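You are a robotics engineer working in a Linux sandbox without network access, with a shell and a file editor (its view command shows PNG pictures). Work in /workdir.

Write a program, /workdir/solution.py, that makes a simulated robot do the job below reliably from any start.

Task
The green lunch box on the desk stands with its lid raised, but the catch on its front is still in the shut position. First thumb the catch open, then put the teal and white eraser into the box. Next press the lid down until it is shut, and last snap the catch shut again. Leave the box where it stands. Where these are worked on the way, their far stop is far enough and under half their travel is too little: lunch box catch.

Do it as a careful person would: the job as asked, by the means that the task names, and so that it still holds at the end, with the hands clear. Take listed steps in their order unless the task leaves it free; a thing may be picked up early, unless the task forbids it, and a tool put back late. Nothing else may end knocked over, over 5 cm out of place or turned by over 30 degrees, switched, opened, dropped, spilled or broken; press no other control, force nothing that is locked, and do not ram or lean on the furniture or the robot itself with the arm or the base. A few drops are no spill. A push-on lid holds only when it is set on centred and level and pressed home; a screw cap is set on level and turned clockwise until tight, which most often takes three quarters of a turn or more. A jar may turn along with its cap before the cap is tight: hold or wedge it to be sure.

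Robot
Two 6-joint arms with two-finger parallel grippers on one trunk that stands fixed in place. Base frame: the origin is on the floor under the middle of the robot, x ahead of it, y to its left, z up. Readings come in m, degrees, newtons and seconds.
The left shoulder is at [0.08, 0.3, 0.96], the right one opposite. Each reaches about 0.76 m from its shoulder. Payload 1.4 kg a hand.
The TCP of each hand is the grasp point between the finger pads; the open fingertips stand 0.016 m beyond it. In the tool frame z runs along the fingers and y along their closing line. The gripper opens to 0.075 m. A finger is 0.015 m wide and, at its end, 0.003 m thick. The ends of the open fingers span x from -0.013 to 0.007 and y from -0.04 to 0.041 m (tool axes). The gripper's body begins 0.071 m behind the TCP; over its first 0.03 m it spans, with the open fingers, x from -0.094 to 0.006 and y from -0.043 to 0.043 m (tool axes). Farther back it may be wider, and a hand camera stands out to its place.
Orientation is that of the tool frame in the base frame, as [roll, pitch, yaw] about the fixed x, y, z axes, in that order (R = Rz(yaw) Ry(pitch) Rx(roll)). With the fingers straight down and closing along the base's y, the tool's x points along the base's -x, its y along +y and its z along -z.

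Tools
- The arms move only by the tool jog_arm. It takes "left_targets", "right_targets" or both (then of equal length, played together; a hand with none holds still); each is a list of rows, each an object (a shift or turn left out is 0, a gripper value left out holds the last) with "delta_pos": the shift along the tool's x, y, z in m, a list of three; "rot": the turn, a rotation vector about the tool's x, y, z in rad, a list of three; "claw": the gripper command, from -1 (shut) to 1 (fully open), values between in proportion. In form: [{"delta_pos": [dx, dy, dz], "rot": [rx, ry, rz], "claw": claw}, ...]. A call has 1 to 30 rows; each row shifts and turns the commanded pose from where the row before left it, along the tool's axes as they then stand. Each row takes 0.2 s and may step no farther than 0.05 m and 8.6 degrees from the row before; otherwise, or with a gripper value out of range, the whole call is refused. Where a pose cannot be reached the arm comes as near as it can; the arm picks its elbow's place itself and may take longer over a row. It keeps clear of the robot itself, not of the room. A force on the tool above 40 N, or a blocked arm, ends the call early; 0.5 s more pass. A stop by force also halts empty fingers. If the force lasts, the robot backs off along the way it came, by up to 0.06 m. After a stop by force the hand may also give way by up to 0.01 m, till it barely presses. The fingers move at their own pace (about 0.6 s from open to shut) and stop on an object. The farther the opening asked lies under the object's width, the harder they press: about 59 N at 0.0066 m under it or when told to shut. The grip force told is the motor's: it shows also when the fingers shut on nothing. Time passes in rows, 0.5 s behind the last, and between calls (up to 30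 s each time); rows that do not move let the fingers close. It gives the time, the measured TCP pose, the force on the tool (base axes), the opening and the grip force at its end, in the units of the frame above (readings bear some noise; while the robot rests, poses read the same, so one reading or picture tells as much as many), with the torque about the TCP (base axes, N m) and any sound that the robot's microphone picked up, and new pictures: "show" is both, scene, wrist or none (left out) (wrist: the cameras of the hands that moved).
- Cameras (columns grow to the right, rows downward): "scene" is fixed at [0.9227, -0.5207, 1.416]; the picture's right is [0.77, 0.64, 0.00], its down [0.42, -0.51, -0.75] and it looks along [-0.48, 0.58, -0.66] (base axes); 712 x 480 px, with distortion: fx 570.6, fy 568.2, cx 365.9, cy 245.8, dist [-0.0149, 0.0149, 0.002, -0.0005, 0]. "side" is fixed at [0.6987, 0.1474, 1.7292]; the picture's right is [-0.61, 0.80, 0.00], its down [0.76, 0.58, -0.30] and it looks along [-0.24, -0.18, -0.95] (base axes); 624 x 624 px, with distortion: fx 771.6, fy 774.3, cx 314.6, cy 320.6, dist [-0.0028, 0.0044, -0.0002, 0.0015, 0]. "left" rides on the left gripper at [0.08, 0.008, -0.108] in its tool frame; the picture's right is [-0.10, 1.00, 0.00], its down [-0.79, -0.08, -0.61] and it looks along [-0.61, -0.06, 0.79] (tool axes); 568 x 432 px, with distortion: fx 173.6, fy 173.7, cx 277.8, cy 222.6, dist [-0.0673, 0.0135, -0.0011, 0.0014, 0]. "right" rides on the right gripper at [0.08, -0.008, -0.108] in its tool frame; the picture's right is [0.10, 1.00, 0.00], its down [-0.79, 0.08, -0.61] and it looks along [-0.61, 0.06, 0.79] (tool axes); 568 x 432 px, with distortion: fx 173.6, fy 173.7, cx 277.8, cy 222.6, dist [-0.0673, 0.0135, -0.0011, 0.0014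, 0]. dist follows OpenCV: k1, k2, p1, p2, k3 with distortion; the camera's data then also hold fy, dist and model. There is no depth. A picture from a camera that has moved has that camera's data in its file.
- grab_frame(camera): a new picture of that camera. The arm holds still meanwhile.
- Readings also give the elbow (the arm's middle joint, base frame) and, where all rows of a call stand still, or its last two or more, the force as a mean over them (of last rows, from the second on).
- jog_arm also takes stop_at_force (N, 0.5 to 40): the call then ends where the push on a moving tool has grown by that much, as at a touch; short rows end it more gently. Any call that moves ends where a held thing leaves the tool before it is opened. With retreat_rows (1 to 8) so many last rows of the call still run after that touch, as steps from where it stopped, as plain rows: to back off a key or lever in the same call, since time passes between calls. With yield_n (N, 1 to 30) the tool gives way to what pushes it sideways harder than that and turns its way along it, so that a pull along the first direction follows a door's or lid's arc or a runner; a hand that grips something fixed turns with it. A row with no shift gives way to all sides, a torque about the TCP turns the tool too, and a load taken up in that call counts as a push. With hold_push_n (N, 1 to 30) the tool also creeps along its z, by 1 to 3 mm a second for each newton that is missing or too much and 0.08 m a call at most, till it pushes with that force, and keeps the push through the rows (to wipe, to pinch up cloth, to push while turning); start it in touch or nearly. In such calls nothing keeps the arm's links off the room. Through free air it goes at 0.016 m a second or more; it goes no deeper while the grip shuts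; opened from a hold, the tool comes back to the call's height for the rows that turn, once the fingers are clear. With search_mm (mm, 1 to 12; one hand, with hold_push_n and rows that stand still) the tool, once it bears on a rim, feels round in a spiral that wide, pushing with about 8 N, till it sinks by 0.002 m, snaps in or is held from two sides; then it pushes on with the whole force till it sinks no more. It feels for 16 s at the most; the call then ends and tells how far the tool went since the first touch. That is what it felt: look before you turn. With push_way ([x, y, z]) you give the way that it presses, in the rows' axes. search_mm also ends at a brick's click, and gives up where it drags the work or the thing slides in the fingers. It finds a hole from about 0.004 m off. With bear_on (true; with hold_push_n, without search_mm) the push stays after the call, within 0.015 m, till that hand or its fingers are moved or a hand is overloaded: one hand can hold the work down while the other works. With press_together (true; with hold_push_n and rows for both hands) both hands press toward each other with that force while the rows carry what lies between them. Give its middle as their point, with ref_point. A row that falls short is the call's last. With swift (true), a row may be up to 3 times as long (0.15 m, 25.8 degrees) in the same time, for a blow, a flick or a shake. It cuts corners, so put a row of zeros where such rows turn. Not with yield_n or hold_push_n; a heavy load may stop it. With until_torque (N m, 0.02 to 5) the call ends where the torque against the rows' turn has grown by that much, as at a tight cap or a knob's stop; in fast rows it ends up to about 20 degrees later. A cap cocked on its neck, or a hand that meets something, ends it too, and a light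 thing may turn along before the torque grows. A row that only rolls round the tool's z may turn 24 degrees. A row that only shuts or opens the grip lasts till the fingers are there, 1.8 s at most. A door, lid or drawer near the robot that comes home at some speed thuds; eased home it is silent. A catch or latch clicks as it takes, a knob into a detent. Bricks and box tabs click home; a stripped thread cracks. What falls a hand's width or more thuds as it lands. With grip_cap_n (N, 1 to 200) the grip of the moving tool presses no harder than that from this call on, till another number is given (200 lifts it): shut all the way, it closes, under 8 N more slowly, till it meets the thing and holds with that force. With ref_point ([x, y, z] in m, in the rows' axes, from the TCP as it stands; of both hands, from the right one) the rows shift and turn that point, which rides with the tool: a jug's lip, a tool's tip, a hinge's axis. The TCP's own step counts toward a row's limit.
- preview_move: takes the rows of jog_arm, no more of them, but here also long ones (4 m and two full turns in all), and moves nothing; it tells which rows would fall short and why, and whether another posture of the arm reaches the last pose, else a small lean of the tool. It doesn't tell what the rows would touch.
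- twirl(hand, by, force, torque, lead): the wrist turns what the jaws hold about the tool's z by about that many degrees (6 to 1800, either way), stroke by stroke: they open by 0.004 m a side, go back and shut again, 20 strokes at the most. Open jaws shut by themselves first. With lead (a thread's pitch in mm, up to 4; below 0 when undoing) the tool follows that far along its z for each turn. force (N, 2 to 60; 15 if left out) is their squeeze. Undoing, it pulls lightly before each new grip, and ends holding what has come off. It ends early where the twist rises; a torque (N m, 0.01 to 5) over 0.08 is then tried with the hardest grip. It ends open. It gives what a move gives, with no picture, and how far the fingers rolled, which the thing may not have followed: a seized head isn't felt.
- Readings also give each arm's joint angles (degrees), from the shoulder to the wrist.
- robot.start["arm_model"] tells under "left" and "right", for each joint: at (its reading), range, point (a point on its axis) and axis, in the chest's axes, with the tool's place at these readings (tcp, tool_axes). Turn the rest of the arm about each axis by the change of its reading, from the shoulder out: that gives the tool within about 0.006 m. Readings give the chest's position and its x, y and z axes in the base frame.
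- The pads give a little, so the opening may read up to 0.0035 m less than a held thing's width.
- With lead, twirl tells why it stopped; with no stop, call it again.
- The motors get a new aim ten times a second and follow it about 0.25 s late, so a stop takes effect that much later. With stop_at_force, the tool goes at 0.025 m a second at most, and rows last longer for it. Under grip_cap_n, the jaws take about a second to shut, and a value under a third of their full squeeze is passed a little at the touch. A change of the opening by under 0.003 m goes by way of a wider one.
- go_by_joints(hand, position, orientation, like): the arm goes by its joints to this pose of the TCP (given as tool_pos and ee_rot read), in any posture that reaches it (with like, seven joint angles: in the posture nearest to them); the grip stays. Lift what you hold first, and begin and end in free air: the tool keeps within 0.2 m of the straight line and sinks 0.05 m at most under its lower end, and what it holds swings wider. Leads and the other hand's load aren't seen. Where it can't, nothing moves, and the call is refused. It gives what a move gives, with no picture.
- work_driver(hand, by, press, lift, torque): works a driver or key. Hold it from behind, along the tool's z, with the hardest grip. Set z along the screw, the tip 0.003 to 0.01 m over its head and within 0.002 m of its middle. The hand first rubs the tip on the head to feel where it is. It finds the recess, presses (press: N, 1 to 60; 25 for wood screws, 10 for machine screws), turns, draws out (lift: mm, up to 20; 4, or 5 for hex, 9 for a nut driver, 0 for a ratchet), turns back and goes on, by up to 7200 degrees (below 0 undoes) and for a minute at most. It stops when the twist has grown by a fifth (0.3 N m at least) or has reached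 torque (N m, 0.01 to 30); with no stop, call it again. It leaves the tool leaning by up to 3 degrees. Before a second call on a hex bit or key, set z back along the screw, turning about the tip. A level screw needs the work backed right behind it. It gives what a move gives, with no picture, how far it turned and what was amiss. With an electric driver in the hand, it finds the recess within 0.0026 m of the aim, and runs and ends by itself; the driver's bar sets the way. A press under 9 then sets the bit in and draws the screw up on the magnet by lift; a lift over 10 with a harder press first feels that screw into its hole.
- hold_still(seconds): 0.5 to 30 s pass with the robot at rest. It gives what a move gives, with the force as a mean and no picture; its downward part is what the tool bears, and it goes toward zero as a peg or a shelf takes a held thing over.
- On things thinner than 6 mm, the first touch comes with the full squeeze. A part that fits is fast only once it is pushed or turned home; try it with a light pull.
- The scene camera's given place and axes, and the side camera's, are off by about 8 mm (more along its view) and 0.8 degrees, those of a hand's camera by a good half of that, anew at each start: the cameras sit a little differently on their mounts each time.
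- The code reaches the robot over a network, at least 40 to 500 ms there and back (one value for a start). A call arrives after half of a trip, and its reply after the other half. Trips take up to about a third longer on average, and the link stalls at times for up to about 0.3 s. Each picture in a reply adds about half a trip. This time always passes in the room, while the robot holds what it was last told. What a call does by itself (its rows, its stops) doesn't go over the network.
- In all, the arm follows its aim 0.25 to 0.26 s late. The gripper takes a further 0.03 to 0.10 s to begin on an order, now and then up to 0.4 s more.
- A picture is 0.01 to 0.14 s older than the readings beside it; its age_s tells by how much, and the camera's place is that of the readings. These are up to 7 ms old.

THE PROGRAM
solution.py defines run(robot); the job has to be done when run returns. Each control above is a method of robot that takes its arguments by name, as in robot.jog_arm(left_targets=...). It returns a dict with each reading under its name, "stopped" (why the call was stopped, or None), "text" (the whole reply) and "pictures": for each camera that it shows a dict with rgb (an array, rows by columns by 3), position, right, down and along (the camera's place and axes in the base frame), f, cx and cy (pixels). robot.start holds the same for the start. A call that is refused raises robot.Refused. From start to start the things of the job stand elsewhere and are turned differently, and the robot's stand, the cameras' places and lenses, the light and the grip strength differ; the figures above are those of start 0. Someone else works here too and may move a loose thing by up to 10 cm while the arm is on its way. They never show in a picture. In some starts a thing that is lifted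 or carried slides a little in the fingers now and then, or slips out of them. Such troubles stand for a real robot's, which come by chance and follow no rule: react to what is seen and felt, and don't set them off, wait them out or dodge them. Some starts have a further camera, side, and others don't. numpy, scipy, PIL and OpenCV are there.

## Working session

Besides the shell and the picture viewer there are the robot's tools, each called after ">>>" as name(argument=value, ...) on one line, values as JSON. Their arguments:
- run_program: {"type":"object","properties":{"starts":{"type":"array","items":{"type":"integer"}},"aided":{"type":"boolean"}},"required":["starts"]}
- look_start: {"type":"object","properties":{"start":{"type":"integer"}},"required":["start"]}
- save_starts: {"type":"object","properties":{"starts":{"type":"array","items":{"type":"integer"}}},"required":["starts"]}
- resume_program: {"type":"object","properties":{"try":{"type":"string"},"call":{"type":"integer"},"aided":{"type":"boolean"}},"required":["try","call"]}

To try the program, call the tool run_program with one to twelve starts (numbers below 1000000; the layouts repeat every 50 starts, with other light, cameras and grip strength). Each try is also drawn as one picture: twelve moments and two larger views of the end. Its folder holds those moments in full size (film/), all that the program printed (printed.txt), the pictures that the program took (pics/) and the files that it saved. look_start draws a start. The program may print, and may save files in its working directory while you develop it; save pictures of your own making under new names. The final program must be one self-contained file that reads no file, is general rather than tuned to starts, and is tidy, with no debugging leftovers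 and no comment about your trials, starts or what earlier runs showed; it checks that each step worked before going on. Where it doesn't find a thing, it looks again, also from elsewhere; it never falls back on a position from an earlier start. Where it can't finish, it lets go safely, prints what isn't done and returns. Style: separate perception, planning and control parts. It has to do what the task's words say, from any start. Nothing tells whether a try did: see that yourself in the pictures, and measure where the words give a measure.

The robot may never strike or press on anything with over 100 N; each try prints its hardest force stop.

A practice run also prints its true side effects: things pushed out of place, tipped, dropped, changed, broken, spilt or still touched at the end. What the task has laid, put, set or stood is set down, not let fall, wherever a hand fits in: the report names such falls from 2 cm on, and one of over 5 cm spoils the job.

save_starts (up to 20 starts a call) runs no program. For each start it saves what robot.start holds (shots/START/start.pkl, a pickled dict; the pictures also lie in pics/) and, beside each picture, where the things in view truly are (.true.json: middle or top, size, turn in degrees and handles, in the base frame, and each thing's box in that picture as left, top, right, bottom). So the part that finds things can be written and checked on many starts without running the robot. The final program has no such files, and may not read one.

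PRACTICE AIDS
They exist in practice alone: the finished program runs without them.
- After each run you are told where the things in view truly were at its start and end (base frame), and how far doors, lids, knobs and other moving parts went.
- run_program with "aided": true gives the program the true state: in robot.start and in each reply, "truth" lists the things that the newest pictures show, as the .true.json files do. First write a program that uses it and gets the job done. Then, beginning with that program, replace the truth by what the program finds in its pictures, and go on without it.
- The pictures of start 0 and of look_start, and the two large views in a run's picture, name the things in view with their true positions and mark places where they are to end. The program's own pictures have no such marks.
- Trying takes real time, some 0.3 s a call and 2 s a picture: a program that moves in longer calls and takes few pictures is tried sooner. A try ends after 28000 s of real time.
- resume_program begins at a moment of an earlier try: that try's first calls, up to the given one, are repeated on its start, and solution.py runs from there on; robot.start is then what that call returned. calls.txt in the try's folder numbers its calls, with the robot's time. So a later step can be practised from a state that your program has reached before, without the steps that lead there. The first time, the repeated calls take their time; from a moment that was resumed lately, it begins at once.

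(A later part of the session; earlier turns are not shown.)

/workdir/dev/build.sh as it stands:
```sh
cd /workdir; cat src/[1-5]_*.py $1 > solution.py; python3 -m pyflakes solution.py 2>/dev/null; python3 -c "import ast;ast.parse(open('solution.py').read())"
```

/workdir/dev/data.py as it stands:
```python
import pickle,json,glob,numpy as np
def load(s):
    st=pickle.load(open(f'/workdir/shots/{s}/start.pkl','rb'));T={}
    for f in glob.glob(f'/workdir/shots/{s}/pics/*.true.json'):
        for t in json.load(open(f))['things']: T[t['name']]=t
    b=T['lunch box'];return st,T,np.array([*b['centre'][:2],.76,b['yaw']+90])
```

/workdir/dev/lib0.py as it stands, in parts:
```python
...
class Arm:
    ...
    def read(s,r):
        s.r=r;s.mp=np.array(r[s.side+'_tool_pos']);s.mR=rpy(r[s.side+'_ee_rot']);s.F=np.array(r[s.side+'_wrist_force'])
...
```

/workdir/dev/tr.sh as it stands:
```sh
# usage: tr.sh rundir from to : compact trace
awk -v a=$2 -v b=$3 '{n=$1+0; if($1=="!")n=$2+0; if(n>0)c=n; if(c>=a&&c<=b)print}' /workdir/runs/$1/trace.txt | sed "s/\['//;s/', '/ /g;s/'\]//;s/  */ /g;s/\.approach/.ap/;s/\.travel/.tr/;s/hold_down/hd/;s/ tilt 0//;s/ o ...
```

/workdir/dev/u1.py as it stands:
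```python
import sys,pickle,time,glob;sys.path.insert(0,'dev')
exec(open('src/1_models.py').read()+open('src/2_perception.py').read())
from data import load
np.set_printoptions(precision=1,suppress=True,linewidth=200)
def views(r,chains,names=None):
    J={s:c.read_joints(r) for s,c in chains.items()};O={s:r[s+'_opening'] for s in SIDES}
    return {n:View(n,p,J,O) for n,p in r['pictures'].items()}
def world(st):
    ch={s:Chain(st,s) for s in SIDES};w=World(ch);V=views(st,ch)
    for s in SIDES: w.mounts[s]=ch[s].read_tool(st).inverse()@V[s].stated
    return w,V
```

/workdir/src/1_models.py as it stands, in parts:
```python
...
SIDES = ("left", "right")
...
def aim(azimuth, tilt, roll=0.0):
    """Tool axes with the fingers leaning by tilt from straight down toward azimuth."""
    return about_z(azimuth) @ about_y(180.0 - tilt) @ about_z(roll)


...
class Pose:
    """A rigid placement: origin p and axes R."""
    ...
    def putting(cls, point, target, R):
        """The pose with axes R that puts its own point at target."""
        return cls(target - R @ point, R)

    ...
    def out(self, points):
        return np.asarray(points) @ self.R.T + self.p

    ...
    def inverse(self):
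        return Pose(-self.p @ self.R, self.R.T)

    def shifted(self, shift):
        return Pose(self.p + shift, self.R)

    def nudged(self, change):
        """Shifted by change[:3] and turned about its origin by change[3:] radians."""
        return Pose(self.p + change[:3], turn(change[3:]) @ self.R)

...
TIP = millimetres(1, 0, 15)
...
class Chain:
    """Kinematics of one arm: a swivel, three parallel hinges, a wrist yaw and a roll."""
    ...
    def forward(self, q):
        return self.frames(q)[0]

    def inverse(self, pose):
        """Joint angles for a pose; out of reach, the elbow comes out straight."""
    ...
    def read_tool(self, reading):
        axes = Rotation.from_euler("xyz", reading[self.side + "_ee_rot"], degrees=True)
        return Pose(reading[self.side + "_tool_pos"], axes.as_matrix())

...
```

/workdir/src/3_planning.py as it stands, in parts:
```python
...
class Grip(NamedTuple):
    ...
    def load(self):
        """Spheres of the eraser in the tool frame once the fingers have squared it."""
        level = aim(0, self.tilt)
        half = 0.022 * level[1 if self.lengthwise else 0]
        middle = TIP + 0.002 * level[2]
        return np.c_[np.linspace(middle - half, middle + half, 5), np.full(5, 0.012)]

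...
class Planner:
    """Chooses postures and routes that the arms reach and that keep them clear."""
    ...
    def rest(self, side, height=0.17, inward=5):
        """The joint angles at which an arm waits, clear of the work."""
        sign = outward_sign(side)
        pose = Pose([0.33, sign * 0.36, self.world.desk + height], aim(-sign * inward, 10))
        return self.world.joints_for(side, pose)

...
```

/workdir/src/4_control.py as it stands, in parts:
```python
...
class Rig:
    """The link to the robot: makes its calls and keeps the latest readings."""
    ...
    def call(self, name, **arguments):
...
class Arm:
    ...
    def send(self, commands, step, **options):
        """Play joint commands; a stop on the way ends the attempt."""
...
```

>>> run_program(starts=[0,11,26,16], aided=true)

```text
start 0: the program ran to its end; ended at 247 s after 132 calls; force stops 0; side effects: none; picture: runs/011_start0/film.png
truly, at the start (base frame, m): lunch box catch middle [0.582, -0.099, 0.807], turned to 0.0 degrees (shut 0.0, open 80.0); eraser middle [0.593, 0.167, 0.766], turned 87.0 degrees; lunch box middle [0.659, -0.086, 0.781], turned -80.0 degrees; lunch box lid middle [0.732, -0.073, 0.881], turned to 75.0 degrees (shut 0.0, open 105.0); coin middle [0.75, 0.25, 0.761], turned -90.0 degrees; tumbler middle [0.78, -0.27, 0.806], turned -90.0 degrees; sponge middle [0.77, -0.51, 0.778]; rear wheel middle [0.808, 0.41, 0.766], turned to 0.0 degrees (shut 0.0, open 360.0); toy car middle [0.815, 0.39, 0.773], turned -70.0 degrees; front wheel middle [0.822, 0.37, 0.766], turned to 0.0 degrees (shut 0.0, open 360.0)
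truly, at the end (base frame, m): lunch box catch middle [0.584, -0.099, 0.807], turned to 0.0 degrees (shut 0.0, open 80.0); eraser middle [0.651, -0.045, 0.77], turned 149.0 degrees; lunch box middle [0.661, -0.086, 0.781], turned -81.0 degrees; lunch box lid middle [0.658, -0.086, 0.827], turned to -0.0 degrees (shut 0.0, open 105.0)
truly, parts that move: lunch box catch turns from 0 (shut) to 80 (open) degrees: 0 at the start, 0 to 80 on the way, 0 at the end; lunch box lid turns from 0 (shut) to 105 (open) degrees: 75 at the start, -0 to 105 on the way, -0 at the end; rear wheel turns from 0 (shut) to 360 (open) degrees: 0 at the start, 0 to 0 on the way, 0 at the end; front wheel turns from 0 (shut) to 360 (open) degrees: 0 at the start, 0 to 0 on the way, 0 at the end; radio volume knob turns from 0 (shut) to 270 (open) degrees: 0 at the start, 0 to 0 on the way, 0 at the end; right hutch drawer slides from 0 (shut) to 150 (open) mm: 0 at the start, 0 to 0 on the way, 0 at the end; radio tuning knob turns from 0 (shut) to 270 (open) degrees: 0 at the start, 0 to 0 on the way, 0 at the end
Done: the eraser is in the lunch box, and lid and catch are shut.
sounds ['95click', '120click'] calls 132 real 407

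start 11: the program ran to its end; ended at 307 s after 166 calls; force stops 0; side effects: none; picture: runs/011_start11/film.png
truly, at the start (base frame, m): lunch box catch middle [0.493, -0.216, 0.807], turned to 0.0 degrees (shut 0.0, open 80.0); eraser middle [0.567, 0.143, 0.766], turned -171.0 degrees; lunch box middle [0.571, -0.215, 0.781], turned -90.0 degrees; lunch box lid middle [0.645, -0.214, 0.881], turned to 75.0 degrees (shut 0.0, open 105.0); rear wheel middle [0.743, 0.317, 0.766], turned to 0.0 degrees (shut 0.0, open 360.0); toy car middle [0.75, 0.297, 0.773], turned -70.0 degrees; front wheel middle [0.757, 0.277, 0.766], turned to 0.0 degrees (shut 0.0, open 360.0); coin middle [0.75, 0.2, 0.761], turned -90.0 degrees; tumbler middle [0.78, -0.32, 0.806], turned -90.0 degrees
truly, at the end (base frame, m): lunch box catch middle [0.506, -0.218, 0.807], turned to 0.0 degrees (shut 0.0, open 80.0); eraser middle [0.579, -0.221, 0.77], turned -171.0 degrees; lunch box middle [0.584, -0.219, 0.781], turned -91.0 degrees; lunch box lid middle [0.581, -0.219, 0.827], turned to -0.0 degrees (shut 0.0, open 105.0)
truly, parts that move: lunch box catch turns from 0 (shut) to 80 (open) degrees: 0 at the start, 0 to 80 on the way, 0 at the end; lunch box lid turns from 0 (shut) to 105 (open) degrees: 75 at the start, -0 to 105 on the way, -0 at the end; rear wheel turns from 0 (shut) to 360 (open) degrees: 0 at the start, 0 to 0 on the way, 0 at the end; front wheel turns from 0 (shut) to 360 (open) degrees: 0 at the start, 0 to 0 on the way, 0 at the end
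Done: the eraser is in the lunch box, and lid and catch are shut.
sounds ['119click', '154click'] calls 166 real 500

start 26: the program ran to its end; ended at 264 s after 169 calls; force stops 0; side effects: none; picture: runs/011_start26/film.png
truly, at the start (base frame, m): lunch box catch middle [0.478, -0.211, 0.807], turned to 0.0 degrees (shut 0.0, open 80.0); eraser middle [0.609, 0.038, 0.766], turned 37.0 degrees; lunch box middle [0.556, -0.214, 0.781], turned -92.0 degrees; lunch box lid middle [0.63, -0.217, 0.881], turned to 75.0 degrees (shut 0.0, open 105.0); rear wheel middle [0.693, 0.363, 0.766], turned to 0.0 degrees (shut 0.0, open 360.0); toy car middle [0.7, 0.343, 0.773], turned -70.0 degrees; coin middle [0.7, 0.25, 0.761], turned -90.0 degrees; front wheel middle [0.707, 0.323, 0.766], turned to 0.0 degrees (shut 0.0, open 360.0); tumbler middle [0.73, -0.27, 0.806], turned -90.0 degrees; sponge middle [0.72, -0.51, 0.778]; coin middle [0.78, 0.25, 0.761], turned -90.0 degrees; coin middle [0.79, 0.195, 0.761], turned -90.0 degrees; letter block middle [0.81, 0.303, 0.777], turned -102.0 degrees; water bottle middle [0.83, -0.37, 0.866], turned -90.0 degrees; notebook middle [0.775, -0.097, 0.766], turned -86.0 degrees; lid middle [0.83, -0.37, 0.97], turned -90.0 degrees
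truly, at the end (base frame, m): lunch box catch middle [0.498, -0.209, 0.807], turned to 0.0 degrees (shut 0.0, open 80.0); eraser middle [0.567, -0.225, 0.77], turned 1.0 degrees; lunch box middle [0.575, -0.225, 0.781], turned -102.0 degrees; lunch box lid middle [0.572, -0.225, 0.827], turned to -0.0 degrees (shut 0.0, open 105.0); rear wheel middle [0.693, 0.363, 0.766], turned to 0.0 degrees (shut 0.0, open 360.0); toy car middle [0.7, 0.343, 0.773], turned -70.0 degrees; front wheel middle [0.707, 0.323, 0.766], turned to 0.0 degrees (shut 0.0, open 360.0); coin middle [0.7, 0.25, 0.761], turned -90.0 degrees; tumbler middle [0.73, -0.27, 0.806], turned -90.0 degrees; sponge middle [0.72, -0.51, 0.778]
truly, parts that move: lunch box catch turns from 0 (shut) to 80 (open) degrees: 0 at the start, 0 to 80 on the way, 0 at the end; lunch box lid turns from 0 (shut) to 105 (open) degrees: 75 at the start, -0 to 105 on the way, -0 at the end; rear wheel turns from 0 (shut) to 360 (open) degrees: 0 at the start, 0 to 0 on the way, 0 at the end; front wheel turns from 0 (shut) to 360 (open) degrees: 0 at the start, 0 to 0 on the way, 0 at the end; desk fan vanes turns from 0 (shut) to 180 (open) degrees: 0 at the start, 0 to 0 on the way, 0 at the end
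Could not yet snap the catch shut: the catch still stands at 55 degrees.
Done: the eraser is in the lunch box, and lid and catch are shut.
sounds ['90click', '157click'] calls 169 real 464

start 16: the program ran to its end; ended at 252 s after 126 calls; force stops 0; side effects: none; picture: runs/011_start16/film.png
truly, at the start (base frame, m): lunch box catch middle [0.465, -0.104, 0.807], turned to 0.0 degrees (shut 0.0, open 80.0); eraser middle [0.668, 0.051, 0.766], turned 57.0 degrees; lunch box middle [0.542, -0.12, 0.781], turned -102.0 degrees; lunch box lid middle [0.614, -0.135, 0.881], turned to 75.0 degrees (shut 0.0, open 105.0); rear wheel middle [0.743, 0.369, 0.766], turned to 0.0 degrees (shut 0.0, open 360.0); toy car middle [0.75, 0.349, 0.773], turned -70.0 degrees; coin middle [0.75, 0.25, 0.761], turned -90.0 degrees; front wheel middle [0.757, 0.329, 0.766], turned to 0.0 degrees (shut 0.0, open 360.0); tumbler middle [0.78, -0.27, 0.806], turned -90.0 degrees
truly, at the end (base frame, m): lunch box catch middle [0.464, -0.103, 0.807], turned to 0.0 degrees (shut 0.0, open 80.0); eraser middle [0.543, -0.102, 0.77], turned 65.0 degrees; lunch box middle [0.54, -0.121, 0.781], turned -103.0 degrees; lunch box lid middle [0.538, -0.12, 0.827], turned to -0.0 degrees (shut 0.0, open 105.0); rear wheel middle [0.743, 0.369, 0.766], turned to 0.0 degrees (shut 0.0, open 360.0); toy car middle [0.75, 0.349, 0.773], turned -70.0 degrees
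truly, parts that move: lunch box catch turns from 0 (shut) to 80 (open) degrees: 0 at the start, 0 to 80 on the way, 0 at the end; lunch box lid turns from 0 (shut) to 105 (open) degrees: 75 at the start, -0 to 105 on the way, -0 at the end; rear wheel turns from 0 (shut) to 360 (open) degrees: 0 at the start, 0 to 0 on the way, 0 at the end; front wheel turns from 0 (shut) to 360 (open) degrees: 0 at the start, 0 to 0 on the way, 0 at the end
Done: the eraser is in the lunch box, and lid and catch are shut.
sounds ['90click', '114click'] calls 126 real 401
```

```bash
cd /workdir && sh dev/tr.sh 011_start26 70 170 | cut -c1-150; grep PAIR runs/011_start26/trace.txt
```

```text
 72 BOX[15] True le8 ri8/56 sc9 [ 0 0 -1] [-1 2 1] 543,-218,-3 L104.9 C80 | 556,-214,-2 L105.0 C80.0
74 139s r sl.lower_lid.ap.tr (55,-1,218 a1 t50 r-90) F [-2 0 2] op 50
 76 BOX[16] True ri8 sc9 [ 1 -3 -2] 543,-218,-3 L105.0 C80 | 556,-214,-2 L105.0 C80.0
77 140s r sl.lower_lid.ap (67,-1,208 a-0 t50 r-90) F [1 0 0] op 50
78 143s r sl.lower_lid (120,2,163 a-0 t50 r-90) F [ 3 0 -2] op 50
 79 BOX[17] True ri6 [ 0 3 -1] 543,-219,-3 L105.0 C80 | 556,-214,-2 L105.0 C80.0
81 150s r sl.lower_lid (-1,1,149 a-0 t52 r-90) F [-2 1 0] op 50
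 83 BOX[18] True ri7 sc10 [ 1 -2 2] 543,-218,-3 L56.2 C80 | 555,-214,-3 L55.6 C80.0
84 155s r sl.lower_lid (-30,-1,90 a-0 t49 r-91) F [-3 0 3] op 75
 85 BOX[19] True ri9 [-1 1 0] 543,-218,-4 L11.4 C80 | 556,-214,-3 L10.8 C80.0
86 156s r sl.lower_lid (-37,0,77 a0 t49 r-90) F [-2 0 2] op 75
87 158s r sl.lower_lid (-38,-1,77 a-0 t50 r-90) F [-1 0 1] op 75
88 158s r sl.lower_lid (-38,-0,77 a-0 t50 r-90) F [-1 1 1] op 75
89 159s r sl.lower_lid (-37,-0,79 a0 t50 r-90) F [-1 1 1] op 75
 ! 90 {'heard': 'click'}
90 162s r sl.lower_lid (-57,1,83 a0 t51 r-89) F [-5 0 3] op 75
91 164s r sl.lower_lid (-87,-0,125 a0 t51 r-89) F [-4 0 2] op 75
 93 BOX[20] True ri10 sc9 [ 0 -1 -1] 545,-218,-4 L0.5 C80 | 557,-214,-3 L-0.0 C80.0
94 168s r sl.lower_lid.park (-199,-157,157 a5 t11 r-4) F [-1 1 2] op 75
PAIR right 0.5 (-15,-30,77 a10 t20 r-45) left 1.2 (-80,0,50 a-10 t55 r90)
96 172s r sl.press_lid.hd.ap.tr (-33,-31,143 a10 t20 r-45) F [ 1 0 -1]
 98 BOX[21] True ri10 sc9 [-1 1 0] 545,-218,-4 L0.2 C80 | 557,-214,-3 L-0.0 C80.0
99 174s r sl.press_lid.hd.ap (-23,-32,131 a10 t20 r-45) F [ 1 0 -1]
100 176s r sl.press_lid.hd (-16,-30,91 a10 t20 r-45) F [ 1 0 -2]
 101 BOX[22] True ri9 [-1 2 0] 546,-219,-4 L0.0 C80 | 557,-214,-3 L-0.0 C80.0
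102 177s r sl.press_lid.hd (-17,-29,77 a11 t20 r-45) F [ 1 0 -3]
103 179s r sl.press_lid.hd (-18,-28,75 a12 t20 r-44) F [ 0 0 -7]
 105 BOX[23] True ri9 sc9 [ 1 -1 2] 545,-218,-4 L0.0 C80 | 557,-214,-3 L-0.0 C80.0
106 185s l sc.ap.tr (-132,0,47 a-10 t55 r90) F [-1 0 1]
 108 BOX[24] True le10 sc9 [ 0 4 -1] 545,-218,-3 L0.2 C80 | 557,-214,-3 L-0.0 C80.0
109 187s l sc.ap (-125,-3,32 a-10 t56 r90) F [ 1 0 -1]
110 188s l sc.ap (-124,-0,30 a-10 t55 r90) F [0 0 0]
 111 BOX[25] True le9 [-2 -2 -2] 546,-217,-3 L0.0 C80 | 557,-214,-3 L-0.0 C80.0
112 189s l sc (-118,-1,14 a-10 t55 r90) F [ 1 -1 0]
113 190s l sc (-117,-2,16 a-10 t55 r90) F [ 1 -1 0]
114 191s l sc (-116,-3,16 a-11 t55 r90) F [0 0 0]
115 192s l sc (-117,-0,13 a-10 t55 r90) F [0 1 0]
116 194s l sc (-101,-6,28 a-10 t56 r90) F [ 5 -2 -2]
117 195s l sc (-99,-7,25 a-10 t56 r90) F [ 4 -1 -3]
118 196s l sc (-99,-7,24 a-11 t56 r89) F [ 3 -1 -3]
119 197s l sc (-99,-8,24 a-11 t56 r89) F [ 3 -1 -3]
120 201s l sc (-86,-1,38 a-11 t53 r90) F [2 0 2]
121 202s l sc (-83,0,39 a-10 t54 r90) F [3 0 1]
122 203s l sc (-78,1,45 a-10 t55 r90) F [ 4 -1 1]
123 204s l sc (-59,6,58 a-9 t58 r87) F [0 0 0]
124 204s l sc (-55,4,58 a-9 t59 r86) F [-1 0 0]
125 206s l sc (-106,7,34 a-9 t54 r91) F [-3 0 3]
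 128 BOX[26] True le9 ri9 sc9 [-19 -6 0] [-12 6 1] 563,-230,-12 L0.0 C55 | 575,-225,-12 L-0.0 C53.7
129 213s l sc.park (-349,525,147 a1 t10 r-8) F [-2 0 8]
130 215s r sc.let_up (-22,-28,79 a19 t21 r-46) F [0 0 0]
131 217s r sc.let_up (-24,-31,128 a11 t20 r-45) F [0 0 0]
132 219s r sc.let_up.park (-200,-175,152 a18 t10 r1) F [-1 0 3]
>>> Could not yet snap the catch shut: the catch still stands at 55 degrees.
 135 BOX[27] True sc9 le10/32 ri9/33 [-2 1 3] [-5 0 0] 563,-230,-12 L0.2 C55 | 575,-225,-12 L-0.0 C53.8
PAIR right 0.5 (-15,-30,77 a17 t20 r-45) left 0.5 (-80,0,50 a-10 t55 r90)
136 225s r sc.press_lid.hd.ap.tr (-33,-32,143 a18 t20 r-44) F [0 0 0]
 138 BOX[28] True ri10 sc9 [-1 1 -2] 563,-230,-12 L0.2 C55 | 575,-225,-12 L-0.0 C53.8
139 226s r sc.press_lid.hd.ap (-23,-33,131 a17 t20 r-45) F [ 1 0 -1]
140 228s r sc.press_lid.hd (-17,-32,92 a17 t20 r-45) F [ 1 0 -2]
 141 BOX[29] True ri10 [-1 2 -1] 563,-231,-12 L0.0 C55 | 575,-225,-12 L-0.0 C53.8
142 229s r sc.press_lid.hd (-14,-30,77 a17 t20 r-45) F [ 1 0 -3]
143 231s r sc.press_lid.hd (-15,-29,75 a18 t20 r-45) F [ 0 0 -8]
 145 BOX[30] True ri9 sc9 [ 2 -1 1] 563,-230,-12 L0.0 C55 | 575,-225,-12 L-0.0 C53.8
146 237s l sc.ap.tr (-132,1,50 a-9 t55 r90) F [ 0 -1 1]
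 148 BOX[31] True le9 sc9 [-1 -2 0] 563,-230,-12 L0.0 C55 | 575,-225,-12 L-0.0 C53.9
149 238s l sc.ap (-125,1,30 a-10 t55 r90) F [ 1 0 -1]
 150 BOX[32] True le9 [-1 -3 -1] 563,-228,-12 L0.0 C55 | 575,-225,-12 L-0.0 C53.9
151 240s l sc (-118,-1,13 a-10 t55 r90) F [2 0 0]
152 241s l sc (-119,0,10 a-10 t55 r90) F [ 1 -1 0]
153 242s l sc (-118,0,11 a-10 t55 r90) F [1 0 0]
154 243s l sc (-118,1,11 a-10 t55 r90) F [1 0 0]
155 244s l sc (-94,-2,20 a-11 t56 r89) F [ 0 0 -1]
156 245s l sc (-96,-1,15 a-10 t55 r90) F [1 0 0]
 ! 157 {'heard': 'click'}
157 248s l sc (-82,-0,47 a-10 t55 r90) F [ 1 0 -1]
158 249s l sc (-83,-1,48 a-10 t55 r90) F [1 0 0]
159 251s l sc (-111,1,43 a-10 t54 r91) F [-1 0 1]
 162 BOX[33] True le9 ri10 sc9 [1 2 0] [0 2 0] 563,-230,-12 L0.1 C1 | 575,-225,-12 L-0.0 C0.0
163 258s l sc.park (-355,525,151 a6 t10 r-0) F [-1 -1 7]
164 259s r sc.let_up (-13,-31,79 a18 t20 r-45) F [ 0 0 -1]
165 261s r sc.let_up (-21,-32,127 a18 t20 r-45) F [-1 0 3]
166 264s r sc.let_up.park (-199,-177,157 a18 t10 r1) F [ 0 0 -1]
 169 BOX[34] True le10/34 ri9/33 sc9 [2 2 1] [-1 0 0] 563,-230,-12 L0.1 C1 | 575,-225,-12 L-0.0 C0.0
>>> Done: the eraser is in the lunch box, and lid and catch are shut.
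PAIR right 4.4 (-10,-45,7 a37 t40 r45) left 3.5 (-93,0,30 a-20 t55 r0)
PAIR right 0.5 (-15,-30,77 a10 t20 r-45) left 1.2 (-80,0,50 a-10 t55 r90)
PAIR right 0.5 (-15,-30,77 a17 t20 r-45) left 0.5 (-80,0,50 a-10 t55 r90)
```

```bash
cd /workdir && sh dev/tr.sh 011_start11 0 170 | grep -E "BOX|PAIR|>>>|ERASER" | cut -c1-140; sh dev/tr.sh 011_start11 125 170 | grep -v BOX | cut -c1-150
```

```text
 7 BOX[0] True sc10 le8/54 ri10/28 [16 27 -4] [-22 24 0] 576,-218,0 L75.0 C1 | 571,-215,0 L75.0 C0.0
PAIR right 5.4 (-25,-65,6 a32 t30 r45) left 7.5 (-93,0,30 a-30 t55 r0)
 11 BOX[1] True ri9 sc10 [ 5 1 -2] 567,-217,-0 L75.6 C1 | 571,-215,0 L75.0 C0.0
 14 BOX[2] True ri9 [ 0 -1 0] 567,-217,0 L74.9 C1 | 571,-215,0 L75.0 C0.0
 20 BOX[3] True le8 sc10 [-10 -1 -3] 570,-219,-1 L75.2 C1 | 571,-215,0 L75.3 C0.0
 23 BOX[4] True le7 [-3 -2 0] 572,-218,-1 L74.5 C1 | 571,-215,0 L75.4 C0.0
 36 BOX[5] True le8 sc9 [ 0 -1 1] 572,-218,-1 L104.4 C79 | 571,-215,0 L105.0 C80.0
 43 BOX[6] True le8 ri8/41 sc10 [4 3 4] [-2 2 0] 571,-218,-0 L104.6 C79 | 571,-215,0 L105.0 C80.0
 43 ERASER[7] True le:0.45 ri:0.46 sc:0.41 le8/11 at 573,137,201 ([0.567, 0.143, 0.766], -171.0, 0)
 45 BOX[8] False ri0/0 [0 0 0] 571,-218,-0 L104.6 C79 | 571,-215,0 L105.0 C80.0
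 45 ERASER[9] True ri:0.54 ri9/26 at 573,152,189 ([0.567, 0.143, 0.766], -171.0, 0)
 47 BOX[10] False ri0/0 [0 0 0] 571,-218,-0 L104.6 C79 | 571,-215,0 L105.0 C80.0
 47 ERASER[11] True ri:0.50 ri8/26 at 564,146,189 ([0.567, 0.143, 0.766], -171.0, 0)
 49 BOX[12] False ri0/0 [0 0 0] 571,-218,-0 L104.6 C79 | 571,-215,0 L105.0 C80.0
 49 ERASER[13] True ri:0.47 ri7/24 at 591,159,187 ([0.567, 0.143, 0.766], -171.0, 0)
 52 BOX[14] True le9/38 [ 2 -2 -1] 571,-217,-0 L104.9 C79 | 571,-215,0 L105.0 C80.0
 52 ERASER[15] True le:0.47 le9/27 at 575,142,188 ([0.567, 0.143, 0.766], -171.0, 0)
 54 BOX[16] True le9/37 [ 0 1 -1] 571,-218,-0 L104.4 C79 | 571,-215,0 L105.0 C80.0
 54 ERASER[17] True le:0.47 le10/26 at 574,141,188 ([0.567, 0.143, 0.766], -171.0, 0)
 62 BOX[18] True le7 sc10 [-3 -1 -1] 571,-218,-0 L104.6 C79 | 571,-215,0 L105.0 C80.0
 71 BOX[19] True le8 [ 1 2 -1] 570,-219,-1 L104.7 C79 | 571,-215,0 L105.0 C80.0
 71 ERASER[20] True le:0.48 le10/25 at 542,4,164 ([0.538, 0.007, 0.766], 165.0, 0)
 74 BOX[21] True ri8 [ 2 -6 -1] 570,-219,-0 L105.0 C79 | 571,-215,0 L105.0 C80.0
 74 ERASER[22] True ri:0.51 ri9/24 at 543,4,165 ([0.538, 0.007, 0.766], 165.0, 0)
 77 BOX[23] True ri8 [-1 -1 -1] 570,-218,-0 L104.8 C79 | 571,-215,0 L105.0 C80.0
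 77 ERASER[24] False ri8 at 542,4,165 ([0.549, -0.075, 0.766], 166.0, 0)
 77 ERASER[25] True ri:0.50 ri10/23 at 551,-79,164 ([0.549, -0.075, 0.766], 166.0, 0)
 79 BOX[26] True ri8 [-1 2 0] 570,-219,-1 L104.1 C79 | 571,-215,0 L105.0 C80.0
 79 ERASER[27] True ri:0.52 ri10/22 at 553,-79,164 ([0.549, -0.075, 0.766], 166.0, 0)
 81 BOX[28] True ri9 [-1 0 0] 571,-219,-1 L104.7 C79 | 571,-215,0 L105.0 C80.0
 81 ERASER[29] True ri:0.50 ri10/22 at 553,-79,164 ([0.549, -0.075, 0.766], 166.0, 0)
 91 BOX[30] True ri7 sc10 [ 0 -1 1] 572,-217,-1 L104.5 C79 | 571,-215,0 L105.0 C80.0
 99 BOX[31] True ri8 [ 0 0 -1] 571,-217,-1 L105.0 C79 | 571,-215,0 L105.0 C80.0
 99 ERASER[32] True ri:0.52 ri8/22 at 573,-217,189 ([0.566, -0.217, 0.77], -170.0, 0)
 103 BOX[33] True le8 ri8/48 sc10 [2 2 2] [0 2 1] 572,-218,-0 L104.6 C79 | 571,-215,0 L105.0 C80.0
 107 BOX[34] True ri8 sc10 [ 0 -3 -2] 571,-218,-0 L104.8 C79 | 571,-215,0 L105.0 C80.0
 110 BOX[35] True ri7 [1 3 0] 571,-219,-1 L105.0 C79 | 571,-215,0 L105.0 C80.0
 114 BOX[36] True ri7 sc10 [ 1 -3 2] 572,-218,-1 L54.2 C79 | 571,-215,0 L53.6 C80.0
 116 BOX[37] True ri9 [-1 0 0] 572,-219,-1 L10.7 C79 | 571,-215,0 L10.0 C80.0
 122 BOX[38] True ri10 sc10 [-2 0 -1] 574,-218,-1 L0.2 C79 | 573,-215,0 L-0.0 C80.0
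PAIR right 0.5 (-15,-30,77 a7 t20 r-45) left 2.6 (-80,0,50 a-20 t60 r90)
 127 BOX[39] True ri10 sc10/58 [0 1 0] 575,-218,-1 L0.4 C79 | 573,-215,0 L-0.0 C80.0
 133 BOX[40] True ri9 [-1 -1 -2] 575,-217,-1 L0.3 C79 | 573,-215,0 L-0.0 C80.0
 137 BOX[41] True ri9 sc10/45 [1 1 2] 575,-218,-1 L0.0 C79 | 573,-215,0 L-0.0 C80.0
 141 BOX[42] True le10 sc10/44 [-2 3 -2] 574,-218,-1 L0.0 C79 | 573,-215,0 L-0.0 C80.0
 143 BOX[43] True le10 [-3 -2 -1] 576,-217,-1 L0.0 C79 | 573,-215,0 L-0.0 C80.0
 159 BOX[44] True le10 ri9 sc10/47 [-9 5 -1] [-8 5 1] 585,-222,-2 L0.2 C0 | 584,-219,-1 L-0.0 C0.0
 166 BOX[45] True le10/31 ri9/30 sc10 [2 3 2] [0 1 0] 585,-223,-2 L0.0 C0 | 584,-219,-1 L-0.0 C0.0
>>> Done: the eraser is in the lunch box, and lid and catch are shut.
125 255s r sl.press_lid.hd.ap.tr (-35,-31,140 a7 t20 r-45) F [0 0 0]
128 256s r sl.press_lid.hd.ap (-24,-31,130 a7 t20 r-45) F [ 0 0 -1]
129 258s r sl.press_lid.hd (-17,-32,90 a7 t20 r-45) F [ 0 0 -1]
130 259s r sl.press_lid.hd (-18,-29,88 a7 t19 r-45) F [0 0 1]
131 260s r sl.press_lid.hd (-11,-31,93 a7 t21 r-45) F [0 0 1]
132 261s r sl.press_lid.hd (-20,-28,89 a9 t19 r-44) F [0 0 1]
134 263s r sl.press_lid.hd (-14,-30,78 a7 t20 r-45) F [ 1 0 -1]
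135 264s r sl.press_lid.hd (-17,-31,73 a8 t19 r-44) F [ 0 0 -7]
139 273s l sc.ap.tr (-142,-3,40 a-21 t59 r89) F [1 0 1]
142 275s l sc.ap (-124,2,29 a-20 t60 r90) F [0 0 0]
144 277s l sc (-119,-3,14 a-20 t61 r90) F [ 1 0 -1]
145 278s l sc (-120,3,7 a-20 t59 r91) F [0 0 0]
146 279s l sc (-119,3,7 a-20 t59 r90) F [0 0 0]
147 280s l sc (-118,-2,16 a-20 t60 r90) F [0 0 1]
148 282s l sc (-104,-2,21 a-20 t60 r91) F [ 4 -1 -3]
149 283s l sc (-98,-5,20 a-21 t61 r90) F [ 2 -1 -2]
150 284s l sc (-99,-5,20 a-21 t61 r89) F [ 2 0 -2]
151 284s l sc (-98,-5,20 a-21 t61 r89) F [ 2 0 -1]
152 288s l sc (-90,9,24 a-19 t56 r93) F [ 2 -1 1]
153 289s l sc (-72,12,35 a-19 t58 r91) F [-2 0 3]
 ! 154 {'heard': 'click'}
154 290s l sc (-70,13,38 a-19 t59 r91) F [-1 1 2]
155 291s l sc (-70,14,35 a-19 t59 r91) F [-1 0 1]
156 293s l sc (-106,6,37 a-20 t59 r91) F [-3 1 3]
160 300s l sc.park (-274,578,155 a-6 t9 r-4) F [0 0 2]
161 302s r sc.let_up (-21,-29,78 a6 t20 r-47) F [ 0 0 -1]
162 304s r sc.let_up (-23,-33,130 a7 t20 r-46) F [-1 1 1]
163 306s r sc.let_up.park (-250,-146,157 a5 t10 r-2) F [ 0 0 -1]
>>> Done: the eraser is in the lunch box, and lid and catch are shut.
```

```bash
cd /workdir && cat > dev/jl.py <<'E'
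import pickle,numpy as np,sys
np.set_printoptions(precision=2,suppress=True,linewidth=200,floatmode='fixed')
J=pickle.load(open(f'runs/{sys.argv[1]}/log.pkl','rb'))['joints']
for n,side,who,c,q,h,b in J:
    if int(sys.argv[2])<=n<=int(sys.argv[3]): print(n,side[0],'q',q.round(1),'c-q',c-q,'h',''.join('-0+'[int(v)+1] for v in h),'b',b)
E
python3 dev/jl.py 011_start26 106 125; python3 dev/jl.py 011_start26 151 157; python3 dev/jl.py 011_start11 142 155; ls runs/011_start26/pics | sed -n '30,70p' | grep png | tr '\n' ' '
```

```text
106 l q [ 69.80  68.00  54.90  14.00 132.50 -49.10] c-q [ 0.17  0.67  0.21 -0.65  0.43 -0.21] h ++--+- b [-0.44  0.22 -0.70  0.58  0.24 -0.43]
109 l q [ 69.50  71.80  50.50  13.40 132.00 -49.00] c-q [-0.39  0.50  0.67 -0.27 -0.42  0.22] h -+---+ b [-0.01  0.07  0.63 -0.35  0.18 -0.01]
110 l q [ 69.20  71.70  50.80  13.80 131.50 -49.10] c-q [-0.27 -0.78  1.34  0.32 -0.28  0.32] h --++-+ b [-0.21 -0.10  0.70  0.03 -0.17  0.02]
112 l q [ 68.40  74.40  48.90  12.20 131.10 -49.50] c-q [-0.32  0.16  0.98 -0.62 -0.32 -0.36] h -+---- b [-0.09 -0.18  0.70  0.02 -0.03  0.12]
113 l q [ 68.30  74.50  48.20  12.90 131.20 -49.50] c-q [-0.31 -1.35  2.49 -1.62 -0.38 -0.67] h --+--- b [-0.14 -0.44  0.70 -0.32 -0.07 -0.16]
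114 l q [ 68.20  74.30  48.90  11.60 130.90 -50.20] c-q [-0.20 -1.46  1.78 -0.71 -0.17 -0.28] h --+--- b [-0.13 -0.70  0.70 -0.70 -0.13 -0.47]
115 l q [ 68.30  74.30  49.60  11.60 131.20 -50.10] c-q [-0.15 -1.41  1.13  0.17  0.27  0.41] h --++++ b [-0.02 -0.70  0.70 -0.41  0.08 -0.08]
116 l q [ 67.20  76.40  41.90  15.90 130.80 -51.40] c-q [-0.98  1.02  1.19 -1.71 -1.20 -0.43] h -+-+-- b [ 0.03 -0.70  0.70 -0.13  0.02  0.21]
117 l q [ 67.10  77.10  42.00  14.00 130.90 -52.30] c-q [-1.67  1.47  1.94 -1.03 -2.09  0.09] h -++--- b [-0.70  0.42  0.70 -0.70 -0.70 -0.23]
118 l q [ 67.10  77.10  42.10  13.90 130.70 -51.90] c-q [-1.62  1.76  1.87 -0.90 -1.86  0.60] h -++--+ b [-0.70  0.70  0.70 -0.70 -0.70  0.29]
119 l q [ 67.10  77.20  41.90  13.90 130.70 -51.90] c-q [-1.63  1.64  2.05 -0.85 -1.87  0.70] h -++--+ b [-0.70  0.70  0.70 -0.60 -0.70  0.40]
120 l q [ 65.10  77.40  35.40  22.70 127.20 -52.10] c-q [-1.06  0.03  1.98 -2.78  0.73 -0.83] h -+-+-- b [-0.70  0.70  0.70 -0.55 -0.70  0.50]
121 l q [ 65.00  77.70  35.70  21.40 128.50 -52.30] c-q [-1.52 -0.89  1.94 -2.58  0.35 -0.61] h -+-+-- b [-0.70  0.70  0.70 -0.55 -0.70  0.50]
122 l q [ 64.70  77.60  35.10  21.20 128.90 -52.60] c-q [-1.77 -0.91  2.50 -3.02  0.38 -0.59] h -+-+-- b [-0.70  0.70  0.70 -0.55 -0.70  0.50]
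123 l q [ 63.20  77.50  34.60  17.70 129.90 -53.10] c-q [-0.77 -0.89  2.90 -0.19 -0.19 -0.28] h -+-+-- b [-0.70  0.70  0.70 -0.55 -0.70  0.50]
124 l q [ 63.00  78.50  32.90  17.50 130.00 -52.90] c-q [-0.49 -0.24  2.35 -0.34 -0.77  0.27] h -+-+-- b [-0.70  0.70  0.70 -0.55 -0.70  0.50]
125 l q [ 66.90  72.70  46.80  17.30 130.30 -50.00] c-q [ 0.16 -1.96  2.34 -1.02 -0.07  0.14] h +-++++ b [-0.70  0.70  0.70 -0.55 -0.70  0.50]
151 l q [ 65.30  68.10  64.10  -3.10 123.30 -60.70] c-q [-0.33  0.57  0.22 -0.60 -0.30 -0.30] h -+---- b [-0.05  0.26  0.01  0.17 -0.04  0.03]
152 l q [ 65.30  68.00  64.50  -3.00 123.30 -60.70] c-q [-0.42 -0.89  1.27 -1.11 -0.36 -0.47] h --+--- b [-0.15 -0.03  0.64 -0.30 -0.05 -0.10]
153 l q [ 65.20  68.00  64.60  -3.50 123.30 -60.80] c-q [-0.45 -1.10  1.18 -0.98 -0.36 -0.49] h --+--- b [-0.24 -0.29  0.70 -0.70 -0.11 -0.27]
154 l q [ 65.10  68.00  64.60  -3.50 123.40 -60.70] c-q [-0.38 -1.30  1.19 -1.02 -0.44 -0.58] h --+--- b [-0.27 -0.50  0.70 -0.68 -0.11 -0.29]
155 l q [ 63.30  70.60  57.80  -1.50 121.60 -62.40] c-q [-0.29  0.57 -0.10  0.54 -0.12 -0.43] h -+-+-- b [-0.20 -0.70  0.70 -0.70 -0.19 -0.38]
156 l q [ 63.50  71.20  56.80   0.30 121.90 -62.20] c-q [-0.33  0.66  0.43 -0.30  0.41 -0.11] h -+-+++ b [-0.11 -0.03  0.32  0.24  0.13 -0.23]
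157 l q [ 62.30  69.80  52.00   6.20 121.10 -63.10] c-q [-0.45  0.51  0.15 -0.36 -0.11 -0.65] h -+-+-- b [-0.15  0.06  0.70 -0.60  0.16 -0.31]
142 l q [ 65.30  71.90  58.70   0.20 127.80 -63.30] c-q [-0.06  1.15 -1.10 -0.16  0.46 -0.58] h -+-++- b [-0.03  0.67 -0.70 -0.34  0.45 -0.31]
144 l q [ 64.70  75.40  55.70  -1.70 127.10 -64.00] c-q [-0.25  0.84 -0.64 -0.17 -0.14 -0.50] h -+---- b [ 0.12  0.55 -0.68 -0.46  0.21 -0.38]
145 l q [ 64.60  75.20  57.00  -1.20 127.00 -64.10] c-q [-0.30 -0.50 -0.60  0.52 -0.10 -0.35] h --++-- b [-0.07  0.24 -0.22  0.13  0.11 -0.30]
146 l q [ 64.40  75.20  56.80  -1.00 126.70 -63.80] c-q [-0.17 -0.63 -1.71  0.39  0.18 -0.02] h ---+-+ b [-0.12  0.10 -0.70  0.22  0.15 -0.15]
147 l q [ 64.60  75.10  55.60  -0.90 127.20 -63.70] c-q [ 0.11 -0.68 -0.51 -0.49  0.52 -0.23] h +---++ b [ 0.01 -0.03 -0.70  0.09  0.43 -0.22]
148 l q [ 63.40  76.80  50.90   2.00 126.40 -65.50] c-q [-1.13  1.95 -1.65 -0.56 -0.92 -0.58] h -+-+-- b [-0.07 -0.08 -0.09 -0.19  0.27 -0.43]
149 l q [ 63.00  77.50  50.00   0.90 125.70 -65.70] c-q [-1.31  1.95 -1.32 -0.59 -1.16 -0.34] h -+---- b [-0.70  0.70 -0.70 -0.70 -0.67 -0.38]
150 l q [ 62.90  77.50  50.00   1.00 125.50 -65.20] c-q [-1.28  1.96 -1.32  0.37 -1.01 -0.11] h -+-+-+ b [-0.70  0.70 -0.70 -0.29 -0.70 -0.14]
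151 l q [ 62.90  77.50  50.00   0.90 125.40 -65.50] c-q [-1.25  2.03 -1.41  0.82 -0.88 -0.43] h -+-+-- b [-0.70  0.70 -0.70  0.07 -0.70 -0.31]
152 l q [ 61.40  76.60  47.10  10.00 123.60 -65.60] c-q [-1.12  0.49 -2.30 -2.22 -0.11 -1.30] h -+-+-- b [-0.70  0.70 -0.70  0.52 -0.63 -0.23]
153 l q [ 59.90  76.60  46.40   7.30 123.70 -66.20] c-q [-0.19 -0.23 -1.35 -0.63  0.66 -0.72] h -+-+-- b [-0.70  0.70 -0.70  0.52 -0.63 -0.23]
154 l q [ 59.70  76.50  46.60   6.40 123.90 -66.50] c-q [-0.56 -0.23 -1.65 -0.35  0.89 -0.57] h -+-+-- b [-0.70  0.70 -0.70  0.52 -0.63 -0.23]
155 l q [ 59.60  76.60  46.90   6.50 123.50 -66.70] c-q [-0.57  0.66 -1.06  0.49 -0.20 -0.07] h -+-+-- b [-0.70  0.70 -0.70  0.52 -0.63 -0.23]
008_right.png 012_right.png 013_scene.png 016_right.png 023_left.png 024_scene.png 031_left.png 047_left.png 048_scene.png 055_left.png 056_right.png 057_scene.png 060_right.png 062_right.png 075_right.png 076_scene.png 083_right.png 086_left.png 087_right.png 088_scene.png 092_right.png 
```

```bash
cd /workdir && cat > dev/u13.py <<'E'
exec(open('dev/u1.py').read())
from scipy.optimize import least_squares
np.set_printoptions(precision=2,suppress=True,linewidth=200,floatmode='fixed')
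for f in sys.argv[1:]:
  L=pickle.load(open(f'runs/{f}/log.pkl','rb'));st=L['start']
  for side in SIDES:
    ch=Chain(st,side);R=[j for j in L['joints'] if j[1]==side];D=[];P0=ch.read_tool(st)
    for a,b in zip(R,R[1:]):
        if b[2].endswith(('travel','approach','park')):
            d=b[4]-a[4];D.append((b[3],b[4],b[5],(np.abs(d)>1)&(np.sign(d)==b[5])))
    def res(x,useT=True):
        T=P0.nudged(x[:6]*useT)@P0.inverse()
        return np.concatenate([(ch.inverse(T@ch.forward(c))-q-h*x[6:])[m] for c,q,h,m in D]+[x[:6]*1e-1])
    r0=least_squares(lambda x:res(x,0),np.zeros(12),loss='soft_l1',f_scale=.2);r=least_squares(res,np.zeros(12),loss='soft_l1',f_scale=.2)
    H=P0.nudged(r.x[:6]);idx=np.concatenate([np.where(m)[0] for *_,m in D])
    print(f,side[0],len(D),'rms %.2f -> %.2f'%(r0.fun.std(),r.fun.std()),'T',r.x[:3]*1000,np.degrees(r.x[3:6]),'lag',r.x[6:],'\n     home',ch.inverse(H),'read',ch.inverse(P0),'per joint',np.array([r.fun[:-6][idx==k].std() for k in range(6)]))
E
python3 dev/u13.py 010_start0 010_start12 010_start28
```

```text
010_start0 l 8 rms 0.21 -> 0.19 T [-0.54 -0.36  0.38] [-0.04 -0.02  0.11] lag [0.17 0.78 0.63 0.17 0.28 0.17] 
     home [ 0.30 26.64 93.36 60.18 89.65 -0.08] read [ 0.28 26.79 93.22 60.18 89.70 -0.21] per joint [0.05 0.14 0.29 0.23 0.21 0.19]
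010_start0 r 11 rms 0.18 -> 0.15 T [ 0.00 -1.17  0.15] [-0.04 -0.09  0.04] lag [0.27 0.66 0.47 0.48 0.31 0.20] 
     home [-0.43 26.66 93.38 59.66 90.44 -0.36] read [-0.28 26.75 93.30 59.74 90.40 -0.17] per joint [0.05 0.06 0.20 0.30 0.05 0.09]
010_start12 l 8 rms 0.31 -> 0.28 T [1.02 0.03 0.23] [-0.15 -0.16 -0.18] lag [0.19 0.41 0.38 0.13 0.34 0.14] 
     home [ 0.25 26.89 92.94 60.20 89.85 -0.43] read [ 0.30 26.84 93.10 60.25 90.00 -0.20] per joint [0.14 0.30 0.45 0.36 0.15 0.15]
010_start12 r 11 rms 0.39 -> 0.35 T [-0.69  1.39  1.08] [-0.03 -0.07 -0.07] lag [-0.03  0.81  0.50  0.28  0.23  0.16] 
     home [-0.01 26.52 93.42 59.89 90.43  0.07] read [-0.22 26.80 93.28 59.83 90.40 -0.22] per joint [0.09 0.38 0.55 0.40 0.10 0.28]
010_start28 l 10 rms 0.23 -> 0.20 T [ 0.70  0.48 -0.01] [ 0.07  0.02 -0.10] lag [ 0.37  0.40 -0.02  0.38  0.49  0.41] 
     home [-0.31 26.72 92.40 61.39 89.68 -0.51] read [-0.28 26.56 92.65 61.30 89.61 -0.38] per joint [0.13 0.13 0.05 0.32 0.26 0.25]
010_start28 r 12 rms 0.28 -> 0.24 T [-2.08 -0.32 -0.76] [-0.13  0.28 -0.07] lag [0.20 0.51 0.47 0.55 0.22 0.21] 
     home [ 0.12 26.60 93.72 59.57 89.72 -0.11] read [ 0.12 26.73 93.30 59.57 89.60 -0.19] per joint [0.12 0.27 0.38 0.28 0.12 0.15]
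```

```bash
cd /workdir && cat > dev/u14.py <<'E'
exec(open('dev/u1.py').read())
np.set_printoptions(precision=2,suppress=True,linewidth=200,floatmode='fixed')
for f in sys.argv[1:]:
  L=pickle.load(open(f'runs/{f}/log.pkl','rb'))
  for side in SIDES:
    R=[j for j in L['joints'] if j[1]==side]
    print(f,side)
    for k in (1,2,3):
      o=''
      for a,b in zip(R,R[1:]):
        d=b[4]-a[4]
        if abs(d[k])>.5 and b[2].endswith(('travel','approach','park','hold_down','let_up','pick')): o+=f" {'F' if b[2].endswith(('travel','park')) else ''}{d[k]:+.0f}:{(b[3]-b[4])[k]*np.sign(d[k]):.1f}"
      print('  ',k,o)
E
python3 dev/u14.py 010_start0 010_start12 010_start28
```

```text
010_start0 left
   1  +4:0.7 +11:-0.2 -1:1.0 +2:0.5 +1:2.6 +1:-1.3 -12:1.5 F-66:0.7 F+50:1.1 +5:0.8 +1:0.8 +1:0.9 +1:0.8 -4:1.6 F+14:1.0 F-70:0.4 F+46:0.7 +3:0.8 +7:0.6 -6:1.1 F-48:0.7
   2  -4:0.3 -3:-0.5 +2:-0.2 -2:0.5 +1:-0.3 -4:-0.6 -3:-1.9 +4:0.8 F+81:0.8 F-50:1.1 +1:-0.1 -1:0.0 +3:-0.1 -1:0.5 -6:-0.4 F-23:1.1 F+77:0.5 F-47:0.3 -3:0.6 -5:-0.0 +4:0.1 +2:0.4 F+48:0.3
   3  +1:-0.1 -8:0.4 +1:4.2 +2:-1.4 +7:-0.0 F+15:-0.2 F-14:-0.1 -2:0.4 -2:0.2 +1:-0.2 -4:-0.2 +2:0.1 +10:-0.7 F-22:0.2 F+31:0.4 F-37:0.4 -1:0.3 -1:1.0 -5:0.1 +1:6.8 -1:-0.5 +6:0.2 F+39:0.4
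010_start0 right
   1  +3:0.7 F-35:0.6 F+47:0.9 +4:0.8 F-50:0.6 F+47:0.8 +4:0.8 F-26:-0.7 F+33:0.8 +5:0.6 F-35:0.7
   2  -2:0.6 F+16:0.4 F-31:0.9 -3:0.5 F+33:-0.2 F-30:0.8 -4:0.7 F-7:1.0 F+13:0.4 -3:0.5 F-6:0.4
   3  F+64:0.5 F-81:0.2 -1:1.0 F+81:-0.0 F-82:0.1 F+81:0.7 F-85:0.9 -3:0.4 F+80:0.6
010_start12 left
   1  +2:0.7 +9:1.1 +1:0.9 +1:1.4 -10:0.4 F-55:0.9 F+40:0.3 +10:0.9 +2:0.8 +2:1.4 +1:1.0 -4:1.1 F+13:0.7 F-65:0.5 F+61:1.0 +3:0.6 F-62:-0.2
   2  -1:0.6 -1:1.0 -1:0.7 +1:-0.8 -1:-1.5 +1:-0.9 F+58:1.2 F-29:-0.0 -8:0.8 +1:-0.5 -1:0.1 +1:0.6 -4:0.3 F-25:0.5 F+67:0.5 F-43:1.4 -3:0.6 F+48:-0.3
   3  -2:-0.4 -7:0.1 -1:0.1 -2:-0.2 +1:5.2 -1:-1.1 +11:0.6 F+24:0.0 F-28:0.6 +8:0.5 -2:0.3 -1:-0.2 +1:0.6 -1:-0.4 -2:-0.5 +1:-0.2 -1:-0.4 +12:0.2 F-17:0.2 F+29:0.3 F-45:-0.5 -1:-0.4 F+44:0.7
010_start12 right
   1  +3:0.4 F-30:0.4 F+38:1.1 +3:1.0 F-18:-0.9 F+49:-0.1 +1:1.3 +2:0.9 +2:0.7 -1:-0.8 -2:1.1 F-52:0.5
   2  -2:0.1 F+16:0.4 F-39:0.7 -2:0.5 F-20:0.9 F-67:-1.2 -2:0.5 +5:0.4 +3:0.8 +1:-0.8 -7:0.1 F+68:0.2
   3  -3:0.3 +1:-0.2 -1:0.4 F+50:0.2 F-45:0.5 -1:1.3 F+87:0.2 F+6:-0.6 -1:-0.2 +1:0.1 -7:0.4 -3:0.6 -1:-0.6 +10:0.1 F-7:0.3
010_start28 left
   1  +5:0.5 +11:0.4 +2:0.5 -13:0.7 F-29:0.5 F+37:0.1 +2:0.4 F-27:0.5 F+53:0.6 +2:0.6 F-51:0.3
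   2  -5:0.1 +1:0.6 +1:-0.4 -1:0.1 -1:0.5 F+14:0.2 F-32:-0.1 +6:0.7 F+21:0.1 F-35:0.4 +1:0.2 -1:-0.0 F+33:0.2
   3  -12:0.6 -2:0.8 -1:-0.4 +14:0.5 F+45:0.4 F-19:0.6 -8:0.5 F+20:0.7 F-33:0.2 -3:-0.4 +1:0.1 -1:0.7 F+37:0.3
010_start28 right
   1  +3:0.3 F-13:0.2 F+61:1.3 +3:1.1 +1:0.7 +1:0.9 +1:1.3 -1:0.4 F-40:0.8 F-25:-0.0 F+21:0.4 +2:0.6 F+2:0.5 F+12:0.5 +3:0.7 +5:0.6 +1:0.5 -6:0.5 F-15:0.7
   2  F-73:1.4 +4:-0.3 +1:0.2 +2:0.9 +1:0.7 -1:-0.7 +1:1.7 -6:1.6 F+66:0.3 F+4:-0.0 F-25:-0.1 F-34:0.9 F-10:0.2 +3:0.4 +2:0.4 -4:1.1 F+8:0.8
   3  -3:0.5 F+22:0.5 -7:0.0 -2:0.4 -3:1.0 -1:1.0 +1:-1.8 -1:1.9 +9:0.8 F-30:0.5 F+35:0.3 F-21:1.0 -3:0.7 F+58:0.7 F-13:0.9 -4:0.1 +1:0.5 -7:0.6 -4:0.4 +10:0.8 F+17:-0.0
```

```bash
cd /workdir && cat > dev/x1.py <<'E'

def run(robot):
    import pickle
    rig=Rig(robot);arm=rig.arms['left'];ch=arm.chain;L=[];arm.claw=-1.0
    C=Pose.putting(TIP,np.array([0.44,-0.05,0.86]),aim(-15,55,90))
    def go(pose,tag,step=0.005):
        arm.send([ch.inverse(pose)],step);L.append((tag,arm.command.copy(),arm.q.copy(),np.array(rig.reading['left_joint angles'])))
    def wave(tag,axis):
        for k in (0,1,2,3,4,3,2,1,0,-1,-2,-3,-4,-3,-2,-1,0): go(C.shifted(0.005*k*np.eye(3)[axis]),tag)
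    rr=rig.arms['right'];rr.send([Planner(rig.world).rest('right')],0.03)
    arm.send([ch.inverse(C.shifted([0,0.2,0.08]))],0.03);go(C,'fly',0.03)
    wave('x',0);wave('z',2)
    D=Pose.putting(TIP,np.array([0.45,0.12,0.80]),aim(-15,55,90));go(D.shifted([0,0,.05]),'fly',.03);go(D,'fly',.01)
    try: arm.send([ch.inverse(D.shifted([0,0,-0.11]))],0.005,stop_at_force=8)
    except Retry as e: print(e,ch.forward(arm.q).out(TIP))
    arm.command=arm.q;go(D.shifted([0,0,.07]),'fly',.01);go(C,'fly',.02);wave('xs',0)
    r=rig.call('go_by_joints',hand='left',position=C.p.tolist(),orientation=Rotation.from_matrix(C.R).as_euler('xyz',degrees=True).tolist());print(r['text'][:200])
    arm.command=ch.inverse(C);L.append(('gbj',arm.command.copy(),arm.q.copy(),np.array(r['left_joint angles'])));wave('xg',0)
    pickle.dump(L,open('x.pkl','wb'))
E
sh dev/build.sh dev/x1.py
```

```text
(no output)
```

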